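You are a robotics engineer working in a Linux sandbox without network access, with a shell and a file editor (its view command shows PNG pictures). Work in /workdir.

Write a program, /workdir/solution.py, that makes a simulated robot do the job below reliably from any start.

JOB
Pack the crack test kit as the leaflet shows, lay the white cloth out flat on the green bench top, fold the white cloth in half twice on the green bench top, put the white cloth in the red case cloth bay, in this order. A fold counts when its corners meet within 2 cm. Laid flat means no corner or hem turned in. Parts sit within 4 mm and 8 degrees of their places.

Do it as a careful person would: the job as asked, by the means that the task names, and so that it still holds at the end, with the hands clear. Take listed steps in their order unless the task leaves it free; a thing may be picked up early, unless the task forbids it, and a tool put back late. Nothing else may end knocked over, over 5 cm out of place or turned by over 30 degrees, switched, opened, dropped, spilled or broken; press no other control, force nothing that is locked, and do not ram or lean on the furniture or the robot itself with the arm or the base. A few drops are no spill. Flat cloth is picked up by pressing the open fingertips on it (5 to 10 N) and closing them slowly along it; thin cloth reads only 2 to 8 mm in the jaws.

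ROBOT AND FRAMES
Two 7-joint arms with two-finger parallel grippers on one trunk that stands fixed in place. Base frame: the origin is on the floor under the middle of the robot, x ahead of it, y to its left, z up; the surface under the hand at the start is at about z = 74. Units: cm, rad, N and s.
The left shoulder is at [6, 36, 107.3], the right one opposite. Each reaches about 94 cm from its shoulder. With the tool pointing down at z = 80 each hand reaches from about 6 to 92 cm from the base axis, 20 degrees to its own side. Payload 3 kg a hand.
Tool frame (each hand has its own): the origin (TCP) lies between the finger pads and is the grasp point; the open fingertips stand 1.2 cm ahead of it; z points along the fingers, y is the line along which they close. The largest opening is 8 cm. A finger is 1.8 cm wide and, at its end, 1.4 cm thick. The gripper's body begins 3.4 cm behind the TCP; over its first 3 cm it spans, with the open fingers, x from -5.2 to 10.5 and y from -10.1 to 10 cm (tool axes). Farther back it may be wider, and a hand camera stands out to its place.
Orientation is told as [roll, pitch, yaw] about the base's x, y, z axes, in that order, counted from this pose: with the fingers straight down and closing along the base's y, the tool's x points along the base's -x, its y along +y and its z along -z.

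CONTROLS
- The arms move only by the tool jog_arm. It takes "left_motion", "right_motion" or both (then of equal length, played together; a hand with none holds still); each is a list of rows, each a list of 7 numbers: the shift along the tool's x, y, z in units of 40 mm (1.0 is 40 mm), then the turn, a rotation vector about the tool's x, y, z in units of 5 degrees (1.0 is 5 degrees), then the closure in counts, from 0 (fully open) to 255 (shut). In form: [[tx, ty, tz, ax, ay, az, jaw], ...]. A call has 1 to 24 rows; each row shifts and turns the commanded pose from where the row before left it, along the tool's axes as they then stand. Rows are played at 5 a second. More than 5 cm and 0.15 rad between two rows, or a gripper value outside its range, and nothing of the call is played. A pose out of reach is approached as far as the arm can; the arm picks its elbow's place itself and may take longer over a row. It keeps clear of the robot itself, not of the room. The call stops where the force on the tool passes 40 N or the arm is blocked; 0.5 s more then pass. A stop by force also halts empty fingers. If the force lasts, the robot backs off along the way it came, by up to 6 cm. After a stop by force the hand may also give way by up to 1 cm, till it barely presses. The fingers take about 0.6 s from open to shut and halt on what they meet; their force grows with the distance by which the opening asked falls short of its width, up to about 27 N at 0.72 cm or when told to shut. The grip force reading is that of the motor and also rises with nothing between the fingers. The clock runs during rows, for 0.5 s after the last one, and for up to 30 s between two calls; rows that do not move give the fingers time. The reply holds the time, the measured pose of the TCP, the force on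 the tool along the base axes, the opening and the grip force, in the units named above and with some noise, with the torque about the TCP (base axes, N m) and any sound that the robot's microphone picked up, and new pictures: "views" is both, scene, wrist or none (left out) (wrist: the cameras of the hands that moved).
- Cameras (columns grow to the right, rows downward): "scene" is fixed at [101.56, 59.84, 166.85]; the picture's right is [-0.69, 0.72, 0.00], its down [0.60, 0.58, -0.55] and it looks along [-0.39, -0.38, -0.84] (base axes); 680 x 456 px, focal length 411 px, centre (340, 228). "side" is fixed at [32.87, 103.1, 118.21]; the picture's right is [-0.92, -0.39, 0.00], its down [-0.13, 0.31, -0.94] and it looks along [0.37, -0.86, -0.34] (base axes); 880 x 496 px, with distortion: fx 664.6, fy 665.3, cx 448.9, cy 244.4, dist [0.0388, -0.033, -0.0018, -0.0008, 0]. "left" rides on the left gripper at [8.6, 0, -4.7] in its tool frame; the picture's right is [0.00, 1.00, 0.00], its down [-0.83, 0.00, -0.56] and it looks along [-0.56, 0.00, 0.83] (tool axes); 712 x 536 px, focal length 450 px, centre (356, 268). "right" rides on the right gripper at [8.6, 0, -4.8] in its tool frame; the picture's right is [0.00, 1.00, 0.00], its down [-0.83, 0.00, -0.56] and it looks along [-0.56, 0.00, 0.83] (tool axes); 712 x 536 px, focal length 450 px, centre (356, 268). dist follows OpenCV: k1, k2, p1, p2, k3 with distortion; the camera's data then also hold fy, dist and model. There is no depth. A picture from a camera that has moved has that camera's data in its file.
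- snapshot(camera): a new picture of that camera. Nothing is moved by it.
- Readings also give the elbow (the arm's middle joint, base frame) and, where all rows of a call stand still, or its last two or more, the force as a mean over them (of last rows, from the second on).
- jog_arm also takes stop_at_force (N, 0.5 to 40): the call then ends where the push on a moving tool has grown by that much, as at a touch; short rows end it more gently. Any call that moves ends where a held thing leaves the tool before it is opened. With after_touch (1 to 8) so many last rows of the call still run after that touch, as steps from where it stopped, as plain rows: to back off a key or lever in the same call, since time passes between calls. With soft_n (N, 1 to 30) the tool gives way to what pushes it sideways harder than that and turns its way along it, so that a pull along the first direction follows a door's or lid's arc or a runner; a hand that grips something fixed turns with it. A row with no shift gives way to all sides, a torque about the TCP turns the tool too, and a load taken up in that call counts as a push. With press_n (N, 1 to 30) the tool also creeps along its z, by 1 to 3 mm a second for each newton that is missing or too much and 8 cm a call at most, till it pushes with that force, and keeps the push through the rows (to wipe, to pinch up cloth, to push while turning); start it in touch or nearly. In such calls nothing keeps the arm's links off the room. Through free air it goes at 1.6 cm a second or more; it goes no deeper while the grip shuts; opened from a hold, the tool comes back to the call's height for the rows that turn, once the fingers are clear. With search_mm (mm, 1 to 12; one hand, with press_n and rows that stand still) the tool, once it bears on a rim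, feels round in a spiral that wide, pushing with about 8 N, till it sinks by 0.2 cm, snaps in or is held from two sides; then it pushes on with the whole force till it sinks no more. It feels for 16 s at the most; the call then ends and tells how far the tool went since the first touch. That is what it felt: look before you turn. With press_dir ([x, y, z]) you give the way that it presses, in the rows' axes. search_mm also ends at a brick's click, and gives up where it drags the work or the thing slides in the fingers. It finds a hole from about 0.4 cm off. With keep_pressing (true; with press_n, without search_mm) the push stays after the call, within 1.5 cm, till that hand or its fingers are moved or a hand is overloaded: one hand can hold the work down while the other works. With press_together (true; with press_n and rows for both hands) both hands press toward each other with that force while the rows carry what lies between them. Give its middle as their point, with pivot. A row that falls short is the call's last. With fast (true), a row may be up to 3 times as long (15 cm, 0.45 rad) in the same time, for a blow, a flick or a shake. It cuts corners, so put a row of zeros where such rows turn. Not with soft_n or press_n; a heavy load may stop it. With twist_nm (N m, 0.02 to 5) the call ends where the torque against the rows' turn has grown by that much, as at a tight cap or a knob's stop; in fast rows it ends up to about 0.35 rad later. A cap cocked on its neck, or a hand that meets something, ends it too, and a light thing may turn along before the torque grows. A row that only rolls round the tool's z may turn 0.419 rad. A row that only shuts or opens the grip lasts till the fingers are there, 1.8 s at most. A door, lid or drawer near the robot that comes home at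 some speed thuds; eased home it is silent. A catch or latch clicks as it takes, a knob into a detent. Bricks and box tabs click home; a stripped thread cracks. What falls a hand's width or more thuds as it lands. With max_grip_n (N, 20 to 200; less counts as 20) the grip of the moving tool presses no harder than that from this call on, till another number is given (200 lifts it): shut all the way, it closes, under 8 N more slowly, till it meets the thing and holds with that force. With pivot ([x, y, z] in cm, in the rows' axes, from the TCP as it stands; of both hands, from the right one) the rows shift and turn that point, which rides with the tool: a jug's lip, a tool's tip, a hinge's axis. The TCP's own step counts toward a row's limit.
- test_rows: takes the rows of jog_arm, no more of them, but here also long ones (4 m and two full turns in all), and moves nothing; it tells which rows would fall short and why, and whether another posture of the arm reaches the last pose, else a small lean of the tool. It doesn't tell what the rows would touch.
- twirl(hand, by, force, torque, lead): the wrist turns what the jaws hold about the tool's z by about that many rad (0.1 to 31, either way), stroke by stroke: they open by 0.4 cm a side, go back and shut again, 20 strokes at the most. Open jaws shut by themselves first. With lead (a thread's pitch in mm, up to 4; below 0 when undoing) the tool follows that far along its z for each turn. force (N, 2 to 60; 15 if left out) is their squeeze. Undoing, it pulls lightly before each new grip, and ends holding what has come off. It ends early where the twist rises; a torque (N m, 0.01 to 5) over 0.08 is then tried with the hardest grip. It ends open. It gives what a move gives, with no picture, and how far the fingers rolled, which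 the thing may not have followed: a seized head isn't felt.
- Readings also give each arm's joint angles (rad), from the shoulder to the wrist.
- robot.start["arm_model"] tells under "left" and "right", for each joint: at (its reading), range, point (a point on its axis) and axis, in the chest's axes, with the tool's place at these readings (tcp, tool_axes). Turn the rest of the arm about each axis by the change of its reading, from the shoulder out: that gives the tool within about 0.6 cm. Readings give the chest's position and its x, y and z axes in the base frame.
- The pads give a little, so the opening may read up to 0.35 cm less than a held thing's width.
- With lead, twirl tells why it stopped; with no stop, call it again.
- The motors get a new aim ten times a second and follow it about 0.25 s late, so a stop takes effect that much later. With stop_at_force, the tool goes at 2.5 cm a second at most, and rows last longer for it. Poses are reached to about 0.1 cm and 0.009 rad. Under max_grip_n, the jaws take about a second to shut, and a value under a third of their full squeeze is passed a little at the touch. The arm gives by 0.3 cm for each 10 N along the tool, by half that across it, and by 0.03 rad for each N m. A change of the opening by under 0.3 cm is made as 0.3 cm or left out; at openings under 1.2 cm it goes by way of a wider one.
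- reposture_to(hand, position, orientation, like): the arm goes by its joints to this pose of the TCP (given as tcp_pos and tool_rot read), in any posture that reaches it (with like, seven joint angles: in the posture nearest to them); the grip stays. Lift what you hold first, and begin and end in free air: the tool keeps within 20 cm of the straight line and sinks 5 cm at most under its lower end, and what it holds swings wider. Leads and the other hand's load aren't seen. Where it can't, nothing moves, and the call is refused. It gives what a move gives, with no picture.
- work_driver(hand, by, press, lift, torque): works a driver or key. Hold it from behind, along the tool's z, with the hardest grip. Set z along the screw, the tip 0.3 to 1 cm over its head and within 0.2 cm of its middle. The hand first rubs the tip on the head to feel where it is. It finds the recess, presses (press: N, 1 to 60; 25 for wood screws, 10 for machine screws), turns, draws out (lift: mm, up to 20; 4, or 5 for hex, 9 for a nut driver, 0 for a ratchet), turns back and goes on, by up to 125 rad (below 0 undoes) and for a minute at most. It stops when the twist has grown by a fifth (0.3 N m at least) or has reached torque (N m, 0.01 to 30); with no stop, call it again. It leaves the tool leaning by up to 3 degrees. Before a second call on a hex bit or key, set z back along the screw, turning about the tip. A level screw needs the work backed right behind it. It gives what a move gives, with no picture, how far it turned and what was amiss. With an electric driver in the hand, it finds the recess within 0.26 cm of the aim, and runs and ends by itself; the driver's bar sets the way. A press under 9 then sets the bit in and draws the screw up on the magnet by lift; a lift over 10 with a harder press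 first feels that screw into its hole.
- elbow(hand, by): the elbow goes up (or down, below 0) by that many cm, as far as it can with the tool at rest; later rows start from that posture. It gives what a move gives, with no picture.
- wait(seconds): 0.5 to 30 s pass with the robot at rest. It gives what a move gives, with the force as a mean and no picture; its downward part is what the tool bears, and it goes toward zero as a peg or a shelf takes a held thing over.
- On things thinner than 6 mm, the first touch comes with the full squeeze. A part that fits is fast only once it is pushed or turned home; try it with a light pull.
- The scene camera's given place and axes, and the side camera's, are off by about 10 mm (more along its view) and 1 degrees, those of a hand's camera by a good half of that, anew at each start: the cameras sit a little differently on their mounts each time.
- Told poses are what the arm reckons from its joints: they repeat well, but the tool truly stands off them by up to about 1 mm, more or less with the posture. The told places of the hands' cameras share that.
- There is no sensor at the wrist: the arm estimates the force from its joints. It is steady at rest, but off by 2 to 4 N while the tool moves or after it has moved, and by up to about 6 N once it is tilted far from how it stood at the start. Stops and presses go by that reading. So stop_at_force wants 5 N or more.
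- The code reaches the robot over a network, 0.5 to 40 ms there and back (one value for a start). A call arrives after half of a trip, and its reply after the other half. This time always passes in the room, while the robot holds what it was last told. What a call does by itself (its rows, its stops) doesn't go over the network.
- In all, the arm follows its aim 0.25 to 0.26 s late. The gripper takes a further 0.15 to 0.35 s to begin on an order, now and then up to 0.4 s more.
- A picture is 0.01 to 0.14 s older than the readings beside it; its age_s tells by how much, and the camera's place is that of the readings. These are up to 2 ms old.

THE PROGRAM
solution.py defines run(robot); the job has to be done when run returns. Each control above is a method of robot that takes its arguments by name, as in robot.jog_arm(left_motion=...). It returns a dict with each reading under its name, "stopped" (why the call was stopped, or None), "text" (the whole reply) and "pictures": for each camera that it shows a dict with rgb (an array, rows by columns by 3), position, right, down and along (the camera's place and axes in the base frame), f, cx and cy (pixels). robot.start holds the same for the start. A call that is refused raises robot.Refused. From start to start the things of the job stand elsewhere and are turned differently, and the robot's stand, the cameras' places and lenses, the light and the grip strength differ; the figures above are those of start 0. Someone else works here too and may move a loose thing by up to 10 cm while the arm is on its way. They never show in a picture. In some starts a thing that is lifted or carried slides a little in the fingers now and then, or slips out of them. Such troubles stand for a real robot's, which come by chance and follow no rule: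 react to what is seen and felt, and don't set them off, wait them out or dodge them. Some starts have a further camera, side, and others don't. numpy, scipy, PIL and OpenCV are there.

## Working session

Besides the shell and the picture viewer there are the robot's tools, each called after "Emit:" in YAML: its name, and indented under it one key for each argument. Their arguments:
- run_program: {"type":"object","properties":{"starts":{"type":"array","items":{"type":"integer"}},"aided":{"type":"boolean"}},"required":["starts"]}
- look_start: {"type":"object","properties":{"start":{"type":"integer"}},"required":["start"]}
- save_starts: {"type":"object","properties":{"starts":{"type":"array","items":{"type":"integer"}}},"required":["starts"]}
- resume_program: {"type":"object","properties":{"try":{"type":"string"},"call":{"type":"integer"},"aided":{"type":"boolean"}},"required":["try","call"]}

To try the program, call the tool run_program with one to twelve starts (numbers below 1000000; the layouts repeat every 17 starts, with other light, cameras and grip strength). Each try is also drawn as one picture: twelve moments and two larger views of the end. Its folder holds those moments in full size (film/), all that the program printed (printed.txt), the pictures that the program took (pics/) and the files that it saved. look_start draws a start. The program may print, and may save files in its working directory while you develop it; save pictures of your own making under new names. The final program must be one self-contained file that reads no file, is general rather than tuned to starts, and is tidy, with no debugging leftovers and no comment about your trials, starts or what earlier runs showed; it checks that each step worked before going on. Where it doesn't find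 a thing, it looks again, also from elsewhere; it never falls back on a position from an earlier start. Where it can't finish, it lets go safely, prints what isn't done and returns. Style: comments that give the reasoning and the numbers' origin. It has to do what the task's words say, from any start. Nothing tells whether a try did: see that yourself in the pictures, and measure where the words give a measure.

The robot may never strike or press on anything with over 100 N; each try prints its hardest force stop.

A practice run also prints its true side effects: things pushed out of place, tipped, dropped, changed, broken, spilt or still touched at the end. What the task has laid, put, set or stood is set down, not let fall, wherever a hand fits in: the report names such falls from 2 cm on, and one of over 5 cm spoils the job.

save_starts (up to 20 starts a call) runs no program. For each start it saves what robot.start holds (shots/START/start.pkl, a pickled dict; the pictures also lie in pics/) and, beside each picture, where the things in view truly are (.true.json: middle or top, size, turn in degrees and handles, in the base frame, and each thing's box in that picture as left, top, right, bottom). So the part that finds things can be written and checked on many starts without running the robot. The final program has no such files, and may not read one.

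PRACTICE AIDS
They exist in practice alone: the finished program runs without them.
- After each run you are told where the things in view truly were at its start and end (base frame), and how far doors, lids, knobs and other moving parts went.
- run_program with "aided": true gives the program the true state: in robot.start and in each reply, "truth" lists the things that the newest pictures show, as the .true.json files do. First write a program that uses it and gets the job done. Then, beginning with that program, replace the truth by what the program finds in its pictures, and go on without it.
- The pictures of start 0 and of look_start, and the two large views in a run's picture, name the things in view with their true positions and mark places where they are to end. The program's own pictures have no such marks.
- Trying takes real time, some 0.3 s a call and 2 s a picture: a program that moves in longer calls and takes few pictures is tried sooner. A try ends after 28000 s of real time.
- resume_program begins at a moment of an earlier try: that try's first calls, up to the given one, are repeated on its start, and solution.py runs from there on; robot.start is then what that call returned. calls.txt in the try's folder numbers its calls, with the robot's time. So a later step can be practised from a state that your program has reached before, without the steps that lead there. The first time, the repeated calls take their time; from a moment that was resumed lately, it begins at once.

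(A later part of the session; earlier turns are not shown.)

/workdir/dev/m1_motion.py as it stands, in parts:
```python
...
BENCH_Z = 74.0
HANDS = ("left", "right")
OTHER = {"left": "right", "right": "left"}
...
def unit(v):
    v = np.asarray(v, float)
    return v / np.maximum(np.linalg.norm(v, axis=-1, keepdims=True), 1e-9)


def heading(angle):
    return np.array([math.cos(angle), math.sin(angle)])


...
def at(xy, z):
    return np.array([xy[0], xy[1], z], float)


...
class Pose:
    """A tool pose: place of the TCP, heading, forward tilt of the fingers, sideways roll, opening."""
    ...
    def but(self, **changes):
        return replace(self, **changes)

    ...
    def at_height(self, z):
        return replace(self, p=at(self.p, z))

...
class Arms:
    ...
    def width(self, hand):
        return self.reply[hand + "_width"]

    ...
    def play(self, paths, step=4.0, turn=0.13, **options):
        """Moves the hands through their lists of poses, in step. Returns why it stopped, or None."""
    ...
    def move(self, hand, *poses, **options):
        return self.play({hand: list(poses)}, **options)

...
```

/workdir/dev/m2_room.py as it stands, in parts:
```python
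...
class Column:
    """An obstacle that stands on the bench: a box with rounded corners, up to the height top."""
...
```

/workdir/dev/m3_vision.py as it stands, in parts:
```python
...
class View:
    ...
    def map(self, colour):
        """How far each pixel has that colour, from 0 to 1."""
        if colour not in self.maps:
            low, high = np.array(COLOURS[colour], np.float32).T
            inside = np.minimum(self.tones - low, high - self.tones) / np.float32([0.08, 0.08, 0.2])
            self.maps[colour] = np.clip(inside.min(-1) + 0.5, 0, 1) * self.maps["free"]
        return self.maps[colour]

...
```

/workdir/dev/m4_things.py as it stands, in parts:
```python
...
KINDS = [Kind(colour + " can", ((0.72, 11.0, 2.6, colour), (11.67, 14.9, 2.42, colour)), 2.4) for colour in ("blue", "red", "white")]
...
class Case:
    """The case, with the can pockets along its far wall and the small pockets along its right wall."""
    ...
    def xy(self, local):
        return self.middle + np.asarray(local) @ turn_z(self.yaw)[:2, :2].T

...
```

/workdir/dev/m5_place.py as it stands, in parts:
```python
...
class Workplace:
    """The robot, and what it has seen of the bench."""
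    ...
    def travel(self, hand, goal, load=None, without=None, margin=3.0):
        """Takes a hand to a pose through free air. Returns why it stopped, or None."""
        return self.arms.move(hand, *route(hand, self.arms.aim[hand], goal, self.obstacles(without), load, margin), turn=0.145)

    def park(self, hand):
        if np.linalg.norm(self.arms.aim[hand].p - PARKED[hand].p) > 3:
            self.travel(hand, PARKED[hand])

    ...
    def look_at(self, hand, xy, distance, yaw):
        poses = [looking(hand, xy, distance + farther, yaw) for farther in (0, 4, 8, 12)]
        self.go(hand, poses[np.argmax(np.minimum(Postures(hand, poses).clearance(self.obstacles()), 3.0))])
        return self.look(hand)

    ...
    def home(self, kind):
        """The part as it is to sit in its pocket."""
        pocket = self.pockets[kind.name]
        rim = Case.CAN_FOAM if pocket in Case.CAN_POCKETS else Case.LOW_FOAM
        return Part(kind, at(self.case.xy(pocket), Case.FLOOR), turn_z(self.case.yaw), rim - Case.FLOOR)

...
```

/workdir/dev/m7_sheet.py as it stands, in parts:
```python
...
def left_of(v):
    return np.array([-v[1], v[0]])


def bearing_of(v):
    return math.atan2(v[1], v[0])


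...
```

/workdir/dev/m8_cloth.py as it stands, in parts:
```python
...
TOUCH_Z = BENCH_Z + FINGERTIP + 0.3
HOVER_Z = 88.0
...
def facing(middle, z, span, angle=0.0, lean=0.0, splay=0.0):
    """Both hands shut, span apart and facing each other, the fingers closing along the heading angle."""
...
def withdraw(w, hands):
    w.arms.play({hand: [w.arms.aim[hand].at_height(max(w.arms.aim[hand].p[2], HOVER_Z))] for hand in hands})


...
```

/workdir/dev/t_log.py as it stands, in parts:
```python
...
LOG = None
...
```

```bash
cd /workdir
cat dev/t_util.py dev/e_lay.py; sed -n 1,60p dev/m4_things.py | head -5; grep -n "class Case" -A45 dev/m4_things.py; tail -30 runs/032_start2/calls.txt | head -12 | cut -c1-200
```

```text
def pr(A, tag, h='right'):
    l = A.reply; print(tag, l['t'], l[h+'_tcp_pos'], l[h+'_tool_rot'], l[h+'_wrist_force'], l[h+'_width'], l[h+'_grip_force'], (l['stopped'] or '')[:70])

def cloth(A, cam, tag=''):
    r = A.robot.snapshot(camera=cam)
    for t in r['truth']:
        if t['name'] == 'white cloth':
            print('  cloth', tag, cam, t['own_corners'], t['lies_open'], t['top_z']); A.C = np.array(t['own_corners']); return A.C
    print('  cloth not seen', cam)

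def over(xy, dist=42, yaw=0.0, lean=0.0):
    q = Pose(np.zeros(3), yaw, lean - 0.59); R = q.axes
    return q.but(p=at(xy, 74) - dist * R @ np.array([-.56, 0, .83]) - R @ np.array([8.6, 0, -4.7]))

def pinch(A, h, xy, yaw, gap=3.0, tilt=0.0, n=6, press=7):
    g = Pose(at(xy, 77.0), yaw, tilt, gap=gap)
    A.move(h, g.at_height(max(84, min(A.aim[h].p[2], 90))), g.at_height(79)); A.move(h, g.at_height(74.6), step=0.4, stop_at_force=6); pr(A, 'touch', h)
    g = A.aim[h]
    A.move(h, g, g, *[g.but(gap=gap * (1 - i / n)) for i in range(1, n + 1)], g.but(gap=0), g.but(gap=0), press_n=press); pr(A, 'pinch', h)

H = math.pi / 2
def both(A, l, r, **k):
    s = A.play({'left': l, 'right': r}, **k)
    if s: pr(A, 'L', 'left'); pr(A, 'R'); print(A.reply['text'][-500:]); raise Unfinished(s)

def pinch2(A, l, r, press=7):
    both(A, [l.at_height(min(A.aim['left'].p[2], 92)), l.at_height(78)], [r.at_height(min(A.aim['right'].p[2], 92)), r.at_height(78)])
    A.play({'left': [l.at_height(75.7)], 'right': [r.at_height(75.7)]}, step=0.8)
    seq = lambda g: [g, g, g] + [g.but(gap=w) for w in np.arange(g.gap - .5, 1.2, -.5)] + [g.but(gap=0)] * 5
    both(A, seq(A.aim['left']), seq(A.aim['right']), press_n=press)

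def lean(q, fwd):
    """pose q leaned forward (about base y) by fwd"""
    R = Rotation.from_rotvec([0, -fwd, 0]).as_matrix() @ q.axes @ TOOL_DOWN
    r, p, y = Rotation.from_matrix(R).as_euler('xyz')
    return q.but(yaw=q.yaw + wrap(y - q.yaw), tilt=-p, roll=r)

def grab(A, poses, press=7, dw=0.35):
    A.play({h: [g.at_height(min(A.aim[h].p[2], 90)), g.at_height(77.5)] for h, g in poses.items()})
    A.play({h: [g.at_height(75.5)] for h, g in poses.items()}, step=.7)
    def seq(g):
        ws = [g.gap] * 3 + list(np.linspace(g.gap - dw, 1.2, 9)) + [0] * 6
        return [g.but(gap=w, p=g.p + [0.004 * (i % 2), 0, 0]) for i, w in enumerate(ws)]
    A.play({h: seq(A.aim[h]) for h in poses}, press_n=press)
    for h in poses: pr(A, 'grab', h)


def nip(A, h, g, press=7):
    """pinch at pose g (gap = opening), from above"""
    A.move(h, g.at_height(max(80, min(A.aim[h].p[2], 92))), g.at_height(77.5)); A.move(h, g.at_height(75.6), step=.7)
    g = A.aim[h]
    A.move(h, g, g, g, *[g.but(gap=w) for w in np.arange(g.gap - .5, 1.3, -.5)], *[g.but(gap=0)] * 3, press_n=press, press_dir=[float(v) for v in g.axes.T @ -UP]); pr(A, 'nip', h)

def yaw_for(close, near):
    """yaw whose closing axis is along the vector close, nearest to near"""
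    return near + wrap(math.atan2(close[1], close[0]) - H - near, math.pi)

def survey(A, xy, tag, h='right', d=50):
    A.move(h, A.aim[h].at_height(max(A.aim[h].p[2], 90)), looking(h, xy, d, 0.0)); return cloth(A, h, tag)

def pair(mid, ang, w, z, yl, yr, lean=0):
    """hands w apart on a line turned by ang from y; yl, yr = yaws relative to ang"""
    d = heading(ang + H) * w / 2
    return Pose(at(mid + d, z), ang + yl, 0, -lean, gap=0), Pose(at(mid - d, z), ang + yr, 0, lean, gap=0)

def duo(A, way, **k):
    both(A, [p[0] for p in way], [p[1] for p in way], **k)

def nip2(A, G, press=7):
    A.play({h: [g.at_height(max(80, min(A.aim[h].p[2], 92))), g.at_height(77.8)] for h, g in G.items()})
    A.play({h: [g.at_height(76.0)] for h, g in G.items()}, step=.7)
    A.play({h: [A.aim[h]] * 16 for h in G}, press_n=press); print('  pressed', [(A.measured(h).p[2].item(), A.force(h)[2].item()) for h in G])
    seq = lambda g: [g.but(gap=w) for w in np.arange(g.gap - .5, 1.3, -1.0)] + [g.but(gap=0)] * 2
    while A.play({h: seq(A.aim[h]) for h in G}, press_n=press):
        w = min(A.width(h) for h in G)
        for h in G: A.aim[h] = A.aim[h].but(gap=w)
    for i in range(2):
        weak = [h for h in G if A.reply[h + '_grip_force'] < 10]; print('  grip', [(A.width(h), A.reply[h + '_grip_force']) for h in G])
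        if not weak: break
        A.play({h: [A.aim[h].but(gap=1.6), A.aim[h].but(gap=0), A.aim[h].but(gap=0)] for h in weak}, press_n=press)
    A.play({h: [A.aim[h].at_height(77.0 + press * .05)] for h in G}, step=1)
    for h in G: pr(A, 'nip', h)
    return [h for h in G if A.width(h) < .08]

def grab2(A, f, press=7):
    todo = list(HANDS)
    for i in range(3):
        G = f(); todo = nip2(A, {h: G[h] for h in todo}, press)
        if not todo: return
        A.play({h: [A.aim[h].at_height(84).but(gap=G[h].gap)] for h in todo}); cloth(A, todo[0], 'retry')
    raise Unfinished()

def run(robot):
    robot = Logged(robot)
    try: go(Arms(robot))
    finally: robot.save()

def go(A):
    c = np.array([55.5, 30]); xn = c[0] - 20.5
    A.move('left', A.aim['left'].at_height(105), Pose(np.array([42., 22, 105]), -.8))
    a, b, C, D = survey(A, c + [4, -55], 'start')[:, :2]
    t = math.atan2(*(D - b)[::-1]) - math.atan2(28.1, 39.8); R = turn_z(t)[:2, :2]
    g = Pose(at(D + R @ [-15, -2.5], 77), yaw_for(R @ [1, 0], H), gap=7)
    A.move('right', g.at_height(95), g); A.move('right', g.at_height(75.7), step=.7); g = A.aim['right']
    to = np.array([-6., 12, 0])
    A.move('right', g, g, g, g.moved(to), step=1, press_n=6); pr(A, 'drag')
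    a, b, C, D = survey(A, c + [0, -45], 'dragged')[:, :2]
    l = Pose(at(D + R @ [-2, -2], 77), yaw_for(R @ [1, 1], -.8), gap=3)
    e = R @ [-.958, -.288]; r = Pose(at(C + 2.4 * e + 1.1 * np.array([e[1], -e[0]]), 77), yaw_for(e, H), gap=3)
    A.move('right', r.at_height(92)); nip(A, 'right', r)
    A.move('left', l.at_height(100)); nip(A, 'left', l)
    l, r = A.aim['left'], A.aim['right']
    both(A, [l.at_height(79)], [r.at_height(79)], step=2); cloth(A, 'left', 'up'); cloth(A, 'right', 'up')
    yl = c[1] - 28; ym = yl - 16.5
    L = lambda x, z, w: l.but(p=np.array([x, ym + w / 2, z]), yaw=-.785); Rr = lambda x, z, w: r.but(p=np.array([x, ym - w / 2, z]), yaw=H)
    both(A, [L(58, 100, 24), L(48, 114, 29)], [Rr(58, 100, 24), Rr(48, 114, 29)], step=3); cloth(A, 'side', 'lifted')
    both(A, [L(xn - 4, 114, 29)], [Rr(xn - 4, 114, 29)], step=3)
    both(A, [L(xn - 4, 114, 37)], [Rr(xn - 4, 114, 37)], step=.4, stop_at_force=6); cloth(A, 'side', 'stretched')
    w = A.aim['left'].p[1] - A.aim['right'].p[1] - .8; print('w', w)
    way = [(xn - 4, 114), (xn - 4, 105), (xn + 11, 103), (xn + 37.5, 77)]
    both(A, [L(x, z, w) for x, z in way], [Rr(x, z, w) for x, z in way], step=2); cloth(A, 'side', 'laid')
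    both(A, [A.aim['left'].but(gap=3)] * 3, [A.aim['right'].but(gap=3)] * 3)
    both(A, [A.aim['left'].at_height(100), Pose(np.array([42., 22, 105]), -.8)], [A.aim['right'].at_height(100), A.aim['right'].at_height(101)])
    survey(A, (xn + 20, ym), 'flat')


# ---------------------------------------------------------------- the kit

@dataclass(frozen=True)
206:class Case:
207-    """The case, with the can pockets along its far wall and the small pockets along its right wall."""
208-    middle: np.ndarray
209-    yaw: float
210-
211-    FLOOR, CAN_FOAM, LOW_FOAM, WALL = 74.4, 78.0, 76.4, 78.8
212-    CAN_POCKETS = [(12.0, -8.55), (12.0, 0.95), (12.0, 10.45)]
213-    TAGS = [(8.16, y) for _, y in CAN_POCKETS]
214-    SMALL_POCKETS = {"torch": (4.2, -11.37), "magnifier": (-2.0, -11.37), "brush": (-10.79, -11.37)}
215-    BAY, BAY_HALF = (-4.5, 3.85), (11.7, 11.35)
216-
217-    def xy(self, local):
218-        return self.middle + np.asarray(local) @ turn_z(self.yaw)[:2, :2].T
219-
220-    def corrected(self, x):
221-        return Case(self.middle + x[:2], self.yaw + x[2])
222-
223-    @property
224-    def columns(self):
225-        boxes = [((side * 16.35, 0), self.WALL, (0.15, 15.5)) for side in (-1, 1)]
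226-        boxes += [((0, side * 15.35), self.WALL, (16.5, 0.15)) for side in (-1, 1)]
227-        boxes += [((11.8, 0), self.CAN_FOAM, (4.6, 15.3)), ((-4.6, -11.4), self.LOW_FOAM, (11.7, 3.9))]
228-        return [Column(self.xy(middle), top, half, 0.0, self.yaw) for middle, top, half in boxes]
229-
230-    @property
231-    def footprint(self):
232-        return Column(self.middle, self.WALL, (16.5, 15.5), 0.0, self.yaw)
233-
234-    @property
235-    def frame(self):
236-        return at(self.middle, 0), turn_z(self.yaw)
237-
238-    def own_edges(self, eye):
239-        """The rims of the pockets and the borders of the tags."""
240-        around = np.linspace(0, 2 * math.pi, 40, endpoint=False)
241-        shapes = [circle(2.7, self.CAN_FOAM, around)] * 3 + [rectangle(0.575, 2.225, self.CAN_FOAM, 8)] * 3
242-        shapes += [circle(1.7, self.LOW_FOAM, around), circle(1.95, self.LOW_FOAM, around), rectangle(4.1, 1.4, self.LOW_FOAM)]
243-        middles = self.CAN_POCKETS + self.TAGS + list(self.SMALL_POCKETS.values())
244-        return Edges.of([(points + at(xy, 0), tangents, at(xy, points[0, 2]), None, True) for (points, tangents), xy in zip(shapes, middles)])
245-
246-    def fitted(self, views, screens=(), reaches=(0.4, 0.2, 0.1)):
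247-        x, support = fit_edges(views, self.corrected, (0.3, 0.3, 0.01), reaches, screens)
248-        return self.corrected(x), support
249-
250-
251-def search_flat(views, groups, middles, yaws):
127 230.9 s jog_arm
128 231.0 s snapshot
129 231.0 s snapshot
130 232.4 s jog_arm
131 235.2 s jog_arm
132 238.1 s jog_arm
133 242.7 s jog_arm
134 242.7 s snapshot
135 248.9 s jog_arm
136 250.8 s jog_arm
137 252.4 s jog_arm
138 254.9 s jog_arm
```

```bash
cd /workdir && cat dev/m3_vision.py; cat tools/build.sh; cat tools/last.sh
```

```text
# ---------------------------------------------------------------- pictures

# Colours as ranges of (red - green, blue - green, brightness), in logarithms and counted from the
# bench top in the same picture, which takes out the light's and the camera's cast.
ANY = (-9.0, 9.0)
COLOURS = {"bench": ((-0.16, 0.12), (-0.14, 0.11), (-0.85, 0.5)),
           "red": ((0.75, 9.0), (-0.2, 9.0), ANY),
           "blue": ((-9.0, 0.4), (0.36, 9.0), ANY),
           "yellow": (ANY, (-9.0, -0.6), ANY),
           "wood": ((0.33, 0.8), (-0.55, -0.04), (-0.8, 0.7)),
           "white": ((0.13, 0.45), (0.0, 0.36), (-0.2, 9.0)),
           "dark": ((0.05, 0.5), (-0.05, 0.45), (-9.0, -0.2))}
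# How the logarithms of red, green and blue change from any background to a thing of that colour.
HINTS = {"red": (1, -1, 0), "blue": (-1, 0, 1), "yellow": (0.5, 0.5, -1), "wood": (1, 0, -1), "white": (0.7, 0, 0.3),
         "dark": (-0.2, -0.6, -0.2), None: (0, 0, 0)}


class Camera:
    """What is learnt about a hand's camera: how it sits off its told place (shift and turn, in its
    own axes), and the colour in which it sees the bench."""

    def __init__(self):
        self.mount = np.zeros(6)
        self.bench = None


class View:
    """One picture, with the pose of the hand that took it."""

    def __init__(self, picture, camera, hand_pose):
        self.picture, self.camera, self.hand_pose = picture, camera, hand_pose
        self.sharp = cv2.GaussianBlur(picture["rgb"].astype(np.float32), (0, 0), 0.7)
        red, green, blue = np.moveaxis(np.log(cv2.GaussianBlur(self.sharp, (0, 0), 0.9) + 4), -1, 0)
        tones = np.stack([red - green, blue - green, (red + green + blue) / 3], -1)
        greenish = (tones[..., 0] < -0.08) & (tones[..., 1] < 0.02) & (tones[..., 1] > -0.6)
        if greenish.mean() > 0.08 or camera.bench is None:
            camera.bench = np.median(tones[greenish] if greenish.any() else tones[0], axis=0)
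        self.tones = tones - camera.bench
        self.maps = {"free": self._beside_fingers()}

    def _beside_fingers(self):
        free = np.zeros(self.sharp.shape[:2], np.uint8)
        free[3:-3, 3:-3] = 1
        pose = self.hand_pose
        for finger in finger_points(pose.gap).reshape(2, 2, -1, 3).swapaxes(0, 1):
            corners = self.project(pose.p + finger.reshape(-1, 3) @ pose.axes.T)
            hull = cv2.convexHull(np.clip(corners, -3000, 3000).astype(np.int32))
            cv2.fillConvexPoly(free, hull, 0)
            cv2.polylines(free, [hull], True, 0, 50)
        return free.astype(np.float32)

    def frame(self, mount=None):
        mount = self.camera.mount if mount is None else mount
        axes = np.array([self.picture[name] for name in ("right", "down", "along")]).T
        return self.picture["position"] + axes @ mount[:3], axes @ Rotation.from_rotvec(mount[3:]).as_matrix()

    @property
    def eye(self):
        return self.frame()[0]

    def project(self, points, mount=None):
        eye, axes = self.frame(mount)
        local = (points - eye) @ axes
        centre = np.array([self.picture["cx"], self.picture["cy"]]) - 0.5
        return self.picture["f"] * local[..., :2] / np.maximum(local[..., 2:], 0.1) + centre

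    def map(self, colour):
        """How far each pixel has that colour, from 0 to 1."""
        if colour not in self.maps:
            low, high = np.array(COLOURS[colour], np.float32).T
            inside = np.minimum(self.tones - low, high - self.tones) / np.float32([0.08, 0.08, 0.2])
            self.maps[colour] = np.clip(inside.min(-1) + 0.5, 0, 1) * self.maps["free"]
        return self.maps[colour]

    def read(self, pixels, colour):
        column, row = (np.clip(np.rint(pixels[..., i]), 0, self.sharp.shape[1 - i] - 1).astype(int) for i in (0, 1))
        return self.map(colour)[row, column]

    def snap(self, edges, reach, mount=None):
        """For the points of a model's edges, the picture's edges within reach cm across them.
        Returns their pixels, the normals, which points are in view and which have found an edge."""
        pixels = self.project(edges.points, mount)
        normals = unit(self.project(edges.points + 0.01 * edges.tangents, mount) - pixels)[:, ::-1] * [-1, 1]
        normals *= np.where(dot(normals, self.project(edges.inside, mount) - pixels) < 0, -1, 1)[:, None]
        reach = np.clip(reach * self.picture["f"] / np.linalg.norm(edges.points - self.eye, axis=1), 1.5, 30.0)[:, None]
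        offsets = np.arange(-reach.max() - 2.5, reach.max() + 2.51, 0.25)
        line = np.clip(pixels[:, None] + normals[:, None] * offsets[:, None], -9, 9999).astype(np.float32)
        profile = cv2.remap(self.sharp, line[..., 0], line[..., 1], cv2.INTER_CUBIC, borderMode=cv2.BORDER_REPLICATE)
        slope, offsets = np.linalg.norm(profile[:, 9:-5] - profile[:, 5:-9], axis=2), offsets[8:-8]
        before, here, after = slope[:, :-2], slope[:, 1:-1], slope[:, 2:]
        step = np.log((np.maximum(profile[:, 16:], 0) + 4) / (np.maximum(profile[:, :-16], 0) + 4))
        fitting = (dot(step, edges.hints[:, None]) > 0.08) | ~edges.hints.any(1)[:, None]
        # A slope of 4 grey levels a pixel stands out of the grain; of two edges the nearer is preferred.
        merit = fitting * (here > 4) * (here >= np.maximum(before, after)) * np.sqrt(here) * np.maximum(1.3 - (offsets / reach) ** 2, 0)
        best = np.arange(len(pixels)), merit.argmax(1)
        shift = offsets[best[1]] + 0.125 * (before - after)[best] / np.minimum((before - 2 * here + after)[best], -1e-3)
        in_view = self.read(pixels, "free") > 0
        return pixels + normals * shift[:, None], normals, in_view, in_view & (merit[best] > 0)


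@dataclass(frozen=True)
class Edges:
    """Points on a model's edges with the way the edge runs, a point on the thing's side of it,
    how the colour changes toward that side (see HINTS), and whether the edge shows at all."""
    points: np.ndarray
    tangents: np.ndarray
    inside: np.ndarray
    hints: np.ndarray
    shown: np.ndarray

    @staticmethod
    def of(curves):
        """From a list of (points, tangents, inside, colour, shown)."""
        rows = [np.broadcast_arrays(points, tangents, inside, HINTS[colour], shown) for points, tangents, inside, colour, shown in curves]
        *vectors, shown = (np.vstack(column) for column in zip(*rows))
        return Edges(*vectors, shown[:, 0])

    def placed(self, origin, axes):
        return replace(self, points=origin + self.points @ axes.T, tangents=self.tangents @ axes.T, inside=origin + self.inside @ axes.T)


def behind(parts, points, eye):
    """Which points the parts hide from the eye."""
    hidden = np.zeros(len(points), bool)
    for part in parts:
        rays, to_balls = unit(points - eye), part.balls - eye
        depth = rays @ to_balls.T
        near = dot(to_balls, to_balls) - depth ** 2 < (part.kind.radius + 0.3) ** 2
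        hidden |= (near & (depth < np.linalg.norm(points - eye, axis=1)[:, None] + 1)).any(1)
    return hidden


def agreement(views, spots):
    """For many candidate places at once, how far groups of spots have their colours, over all views.
    spots(eye) gives [(colour, points), ...] with the points as candidates x spots x 3."""
    hits = seen = 0
    for view in views:
        groups = [(colour, view.project(points)) for colour, points in spots(view.eye)]
        hits = hits + np.array([view.read(pixels, colour).mean(-1) for colour, pixels in groups])
        seen = seen + np.array([view.read(pixels, "free").mean(-1) for _, pixels in groups])
    return hits / np.maximum(seen, 0.5)


def fit_edges(views, model, spread, reaches, screens=(), mount=lambda x: None):
    """Fits the corrections x of a thing, model(x), to the pictures. spread is how far each may be off
    (0 fixes it), reaches how far edges are sought in each round, screens are parts that may hide it.
    Returns x and the support: the share of its edges in view that lie on an edge of the picture."""
    spread = np.array(spread, float)
    x = np.zeros(len(spread))
    for reach in reaches:
        found, expected = [], 0
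        for view in views:
            own = model(x * spread).own_edges(view.eye)
            edges = own.placed(*model(x * spread).frame)
            pixels, normals, in_view, hit = view.snap(edges, reach, mount(x * spread))
            shown = edges.shown & ~behind(screens, edges.points, view.eye)
            found.append((view, own.points[hit & shown], pixels[hit & shown], normals[hit & shown]))
            expected += (in_view & shown).sum()

        def misses(x):
            origin, axes = model(x * spread).frame
            return np.concatenate([dot(view.project(origin + points @ axes.T, mount(x * spread)) - pixels, normals)
                                   for view, points, pixels, normals in found])

        x = least_squares(lambda x: np.r_[misses(x), x], x, loss="cauchy", f_scale=max(0.7, 8 * reach), max_nfev=15).x
    return x * spread, (np.abs(misses(x)) < 1.8).sum() / max(expected, 16)
#!/bin/bash
cd /workdir; cat dev/m[0-9]*_*.py dev/t_log.py ${1:-dev/t1.py} > solution.py; python -m pyflakes solution.py 2>/dev/null | head; python -c "import solution"
#!/bin/bash
# last.sh cols scale count : montage of the last pictures of the newest run
cd /workdir; r=$(ls -d runs/* | tail -1); echo $r; tail -1 $r/calls.txt; date
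python tools/mont.py view/a.png $1 $2 $(ls $r/pics/*.png | tail -$3)
```

```bash
cd /workdir && cat > dev/x_util.py <<'E'

np.set_printoptions(precision=1, suppress=True, linewidth=200)
def truth(A, cam=None):
    if cam: LOG.snapshot(camera=cam)
    return np.array(LOG.T['white cloth']['own_corners'])
def say(A, tag, cam=None):
    c = truth(A, cam); t = LOG.T['white cloth']
    print(len(LOG.log) - 1, tag, 'w', A.width('left'), A.width('right'), 'g', round(A.reply['left_grip_force']), round(A.reply['right_grip_force']), ' '.join(x + str(v) for x, v in zip('ABCD', c)), t['lies_open'], t['top_z'], (A.reply['stopped'] or '')[:90]); return c
def bare(robot, cx, cy):
    w = Workplace(robot); w.case = Case(np.array([cx, cy]), 0.0); w.near_edge = cx - 21.3; w.unknown = []
    w.pockets = dict(zip(('white can', 'red can', 'blue can'), Case.CAN_POCKETS), **Case.SMALL_POCKETS)
    w.parts = {k.name: w.home(k) for k in KINDS}
    w.leaflet = [Column(w.case.xy((30, 4)), BENCH_Z + 26.5, (10.0, 22.0))]
    return w
def touch(w, poses, force):
    A = w.arms
    for h in reversed(HANDS):
        if h in poses and np.linalg.norm(A.aim[h].p[:2] - poses[h].p[:2]) > 6: w.travel(h, poses[h].at_height(HOVER_Z))
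    A.play({h: [q.at_height(TOUCH_Z + 2.6)] for h, q in poses.items()})
    A.play({h: [q.at_height(TOUCH_Z + 0.6)] for h, q in poses.items()}, step=0.7)
    A.play({h: [A.aim[h]] * 13 for h in poses}, press_n=force)
def shut(w, hands, force, to=0.0):
    A = w.arms
    for _ in range(3):
        g0 = max(A.aim[h].gap for h in hands); gaps = list(np.arange(g0 - 0.5, max(to, 1.2) + 0.2, -1.0)) + [to] * (2 if to == 0 else 1)
        s = A.play({h: [A.aim[h].but(gap=min(g, A.aim[h].gap)) for g in gaps] for h in hands}, press_n=force)
        if not s or '40 N' in s: return s
        for h in hands: A.aim[h] = A.aim[h].but(gap=A.width(h))
def unpinch(w, poses):
    A = w.arms
    A.play({h: [q.at_height(TOUCH_Z + .2).but(gap=0.0)] for h, q in poses.items()}, step=0.7)
    A.play({h: [A.aim[h].but(gap=s * q.gap) for s in (0, 0, 0, 0, 0, 0.5, 1)] for h, q in poses.items()}, press_n=7)
    A.play({h: [A.aim[h].at_height(79)] for h in poses})
def drag(w, hand, pose, shift, turn):
    A = w.arms; w.park(OTHER[hand]); touch(w, {hand: pose}, 6); s = A.aim[hand]
    A.move(hand, s.but(p=s.p + at(shift, 0), yaw=s.yaw + turn), step=1.0, turn=0.1, press_n=6); withdraw(w, [hand])
def align_strip(w, to):
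    """A,B on top; A,D near. Turns the strip along x, crease on the left"""
    A = w.arms; c = truth(A, 'right')[:, :2]; u = unit(c[1] + c[2] - c[0] - c[3]); mid = c.mean(0) + 9.25 * left_of(u); a = bearing_of(u)
    drag(w, 'right', Pose(at(mid, TOUCH_Z), a + math.pi / 2), to - mid, -a)
    w.look_at('right', to, 44, 0.0); return say(A, 'aligned', 'right')
def end_poses(c, far, d, gap, lean=0.0, z=TOUCH_Z, ins=(1.7, 1.7)):
    c = c[:, :2]; u = unit(c[1] + c[2] - c[0] - c[3]); v = left_of(u); way = 1 if far else -1
    pair = c[[1, 2]] if far else c[[0, 3]]
    end = pair.mean(0); mid = end + (18.5 - ins[0] + ins[1]) / 2 * v - way * d * u
    return {h: q.but(gap=gap) for h, q in facing(mid, z, 18.5 - sum(ins), bearing_of(u), -way * lean).items()}, mid, bearing_of(u)
E
cat > dev/x1.py <<'E'
@logged
def run(robot):
    w = bare(robot, 55.5, 30); A = w.arms
    c = align_strip(w, np.array([59., -10]))
    for d, gap, lean, force in [(2.9, 3.6, 0, 10), (2.1, 4.6, .055, 10), (2.6, 4.6, .03, 14), (4.62, 5.4, 0, 14)]:
        c = truth(A); P, mid, ang = end_poses(c, True, d, gap, lean)
        touch(w, P, force); shut(w, HANDS, force); say(A, 'shut %s' % ((d, gap),))
        A.play({h: [A.aim[h].at_height(79.5).but(gap=0.0)] for h in HANDS}, step=1); robot.snapshot(camera='left'); up = say(A, 'up', 'right')
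        if min(map(A.width, HANDS)) > .1 and up[[1, 2], 2].min() > 75.5: break
        unpinch(w, P); say(A, 'back', 'right')
    near = c[[0, 3], :2].mean(0); u = heading(ang); leg = 4.62 if d > 4 else 2.31
    hinge = near + 18.5 * u + (18.5 / 2) * left_of(u); r = 18.5 - 2 * leg - .3
    way = [(14, 8), (8, 12), (0, 13)] + [(-r * math.cos(a), r * math.sin(a)) for a in (1.1, .6, .25)] + [(-r, .9)]
    A.play({h: [facing(hinge + x * u, 75.2 + z, 15.1, ang)[h] for x, z in way] for h in HANDS}, step=1.3)
    robot.snapshot(camera='left'); robot.snapshot(camera='side'); say(A, 'over', 'right')
    A.play({h: [A.aim[h].but(gap=8.0)] * 2 for h in HANDS}); robot.snapshot(camera='left'); say(A, 'open', 'right')
    withdraw(w, HANDS); w.look_at('right', hinge - 9 * u, 34, 0.0); say(A, 'done', 'right')
E
cat dev/x_util.py dev/x1.py > /tmp/x.py; bash tools/build.sh /tmp/x.py
```

```text
(no output)
```

Emit:
resume_program:
  try: "032_start2"
  call: 134
  aided: true

```text
start 2: the program ran to its end; ended at 317 s after 68 calls; force stops 0; side effects: none; picture: runs/048_start2/film.png
truly, at the start (base frame, cm): blue cleaner can middle [62.7, -0.9, 81.5], turned 39.0 degrees; red dye can middle [53.6, 5.8, 81.5], turned -50.0 degrees; white developer can middle [44.2, 0.7, 81.5], turned -156.0 degrees; inspection torch middle [71.4, 9.2, 79.6], turned 99.0 degrees; stand magnifier middle [55.2, -7.4, 76.3], turned -77.0 degrees; brass block brush middle [42.8, -10.8, 76.0], turned -20.0 degrees; white cloth middle [60.1, -25.0, 74.6], its own corners [[48.9, -22.8, 74.2], [40.4, -38.3, 74.1], [73.2, -30.1, 74.1], [80.2, -10.2, 74.1]], 54% lying open; green bench top top [65.5, 0.0, 74.0], turned -90.0 degrees; red case cloth bay top [50.9,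 33.8, 74.4], turned -90.0 degrees; red case middle [55.5, 30.0, 76.4], turned -90.0 degrees; test kit leaflet middle [86.1, 32.7, 87.3], turned -89.0 degrees
truly, at the end (base frame, cm): blue cleaner can middle [67.4, 40.4, 81.9], turned 62.0 degrees; red dye can middle [67.4, 30.9, 81.9], turned -28.0 degrees; white developer can middle [67.4, 21.4, 81.9], turned -134.0 degrees; inspection torch middle [59.6, 18.5, 80.0], turned 122.0 degrees; stand magnifier middle [53.3, 18.7, 76.7], turned -54.0 degrees; brass block brush middle [44.7, 18.7, 76.4], turned -90.0 degrees; white cloth middle [59.1, -10.9, 74.2], its own corners [[40.4, -19.1, 74.3], [77.5, -19.6, 74.3], [77.4, -19.9, 74.1], [39.8, -18.7, 74.1]], 51% lying open; green bench top top [65.5, 0.0, 74.0], turned -90.0 degrees; red case cloth bay top [50.9, 33.9, 74.4], turned -90.0 degrees; red case middle [55.5, 30.0, 76.4], turned -90.0 degrees; test kit leaflet middle [86.1, 32.7, 87.3], turned -89.0 degrees
10 aligned w 8.0 8.0 g 0 0 A[ 40.4 -19.1  74.3] B[ 77.5 -19.6  74.3] C[ 77.3 -19.9  74.1] D[ 39.8 -18.7  74.1] 0.51 75.6 
16 shut (2.9, 3.6) w 0.0 0.0 g 16 16 A[ 40.4 -19.1  74.3] B[ 77.5 -19.6  74.3] C[ 77.3 -19.9  74.1] D[ 39.8 -18.7  74.1] 0.51 75.6 
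19 up w 0.0 0.0 g 16 16 A[ 40.4 -19.1  74.3] B[ 77.5 -19.6  74.3] C[ 77.3 -19.9  74.1] D[ 39.8 -18.7  74.1] 0.51 75.6 
23 back w 3.59 3.59 g 0 0 A[ 40.4 -19.1  74.3] B[ 77.5 -19.6  74.3] C[ 77.3 -19.9  74.1] D[ 39.8 -18.7  74.1] 0.51 75.6 
27 shut (2.1, 4.6) w 0.0 0.0 g 15 16 A[ 40.4 -19.1  74.3] B[ 77.5 -19.6  74.4] C[ 77.4 -19.9  74.1] D[ 39.8 -18.7  74.1] 0.51 75.6 
30 up w 0.0 0.0 g 16 16 A[ 40.4 -19.1  74.3] B[ 77.5 -19.6  74.3] C[ 77.4 -19.9  74.1] D[ 39.8 -18.7  74.1] 0.51 75.6 
34 back w 4.64 4.62 g 0 0 A[ 40.4 -19.1  74.3] B[ 77.5 -19.6  74.3] C[ 77.4 -19.9  74.1] D[ 39.8 -18.7  74.1] 0.51 75.6 
38 shut (2.6, 4.6) w 4.12 4.12 g 0 0 A[ 40.4 -19.1  74.3] B[ 77.5 -19.6  74.3] C[ 77.4 -19.9  74.1] D[ 39.8 -18.7  74.1] 0.51 75.6 
41 up w 0.0 0.0 g 10 11 A[ 40.4 -19.1  74.3] B[ 77.5 -19.6  74.3] C[ 77.4 -19.9  74.1] D[ 39.8 -18.7  74.1] 0.51 75.6 
45 back w 4.6 4.62 g 0 0 A[ 40.4 -19.1  74.3] B[ 77.5 -19.6  74.3] C[ 77.4 -19.9  74.1] D[ 39.8 -18.7  74.1] 0.51 75.6 
49 shut (4.62, 5.4) w 4.69 4.52 g 0 0 A[ 40.4 -19.1  74.3] B[ 77.5 -19.6  74.3] C[ 77.4 -19.9  74.1] D[ 39.8 -18.7  74.1] 0.51 75.6 
52 up w 0.0 0.0 g 16 15 A[ 40.4 -19.1  74.3] B[ 77.5 -19.6  74.3] C[ 77.4 -19.9  74.1] D[ 39.8 -18.7  74.1] 0.51 75.6 
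56 back w 5.43 5.4 g 0 0 A[ 40.4 -19.1  74.3] B[ 77.5 -19.6  74.3] C[ 77.4 -19.9  74.1] D[ 39.8 -18.7  74.1] 0.51 75.6 
60 over w 4.33 4.29 g 0 0 A[ 40.4 -19.1  74.3] B[ 77.5 -19.6  74.3] C[ 77.4 -19.9  74.1] D[ 39.8 -18.7  74.1] 0.51 75.6 
63 open w 8.0 8.0 g 0 0 A[ 40.4 -19.1  74.3] B[ 77.5 -19.6  74.3] C[ 77.4 -19.9  74.1] D[ 39.8 -18.7  74.1] 0.51 75.6 
68 done w 8.0 8.0 g 0 0 A[ 40.4 -19.1  74.3] B[ 77.5 -19.6  74.3] C[ 77.4 -19.9  74.1] D[ 39.8 -18.7  74.1] 0.51 75.6
```

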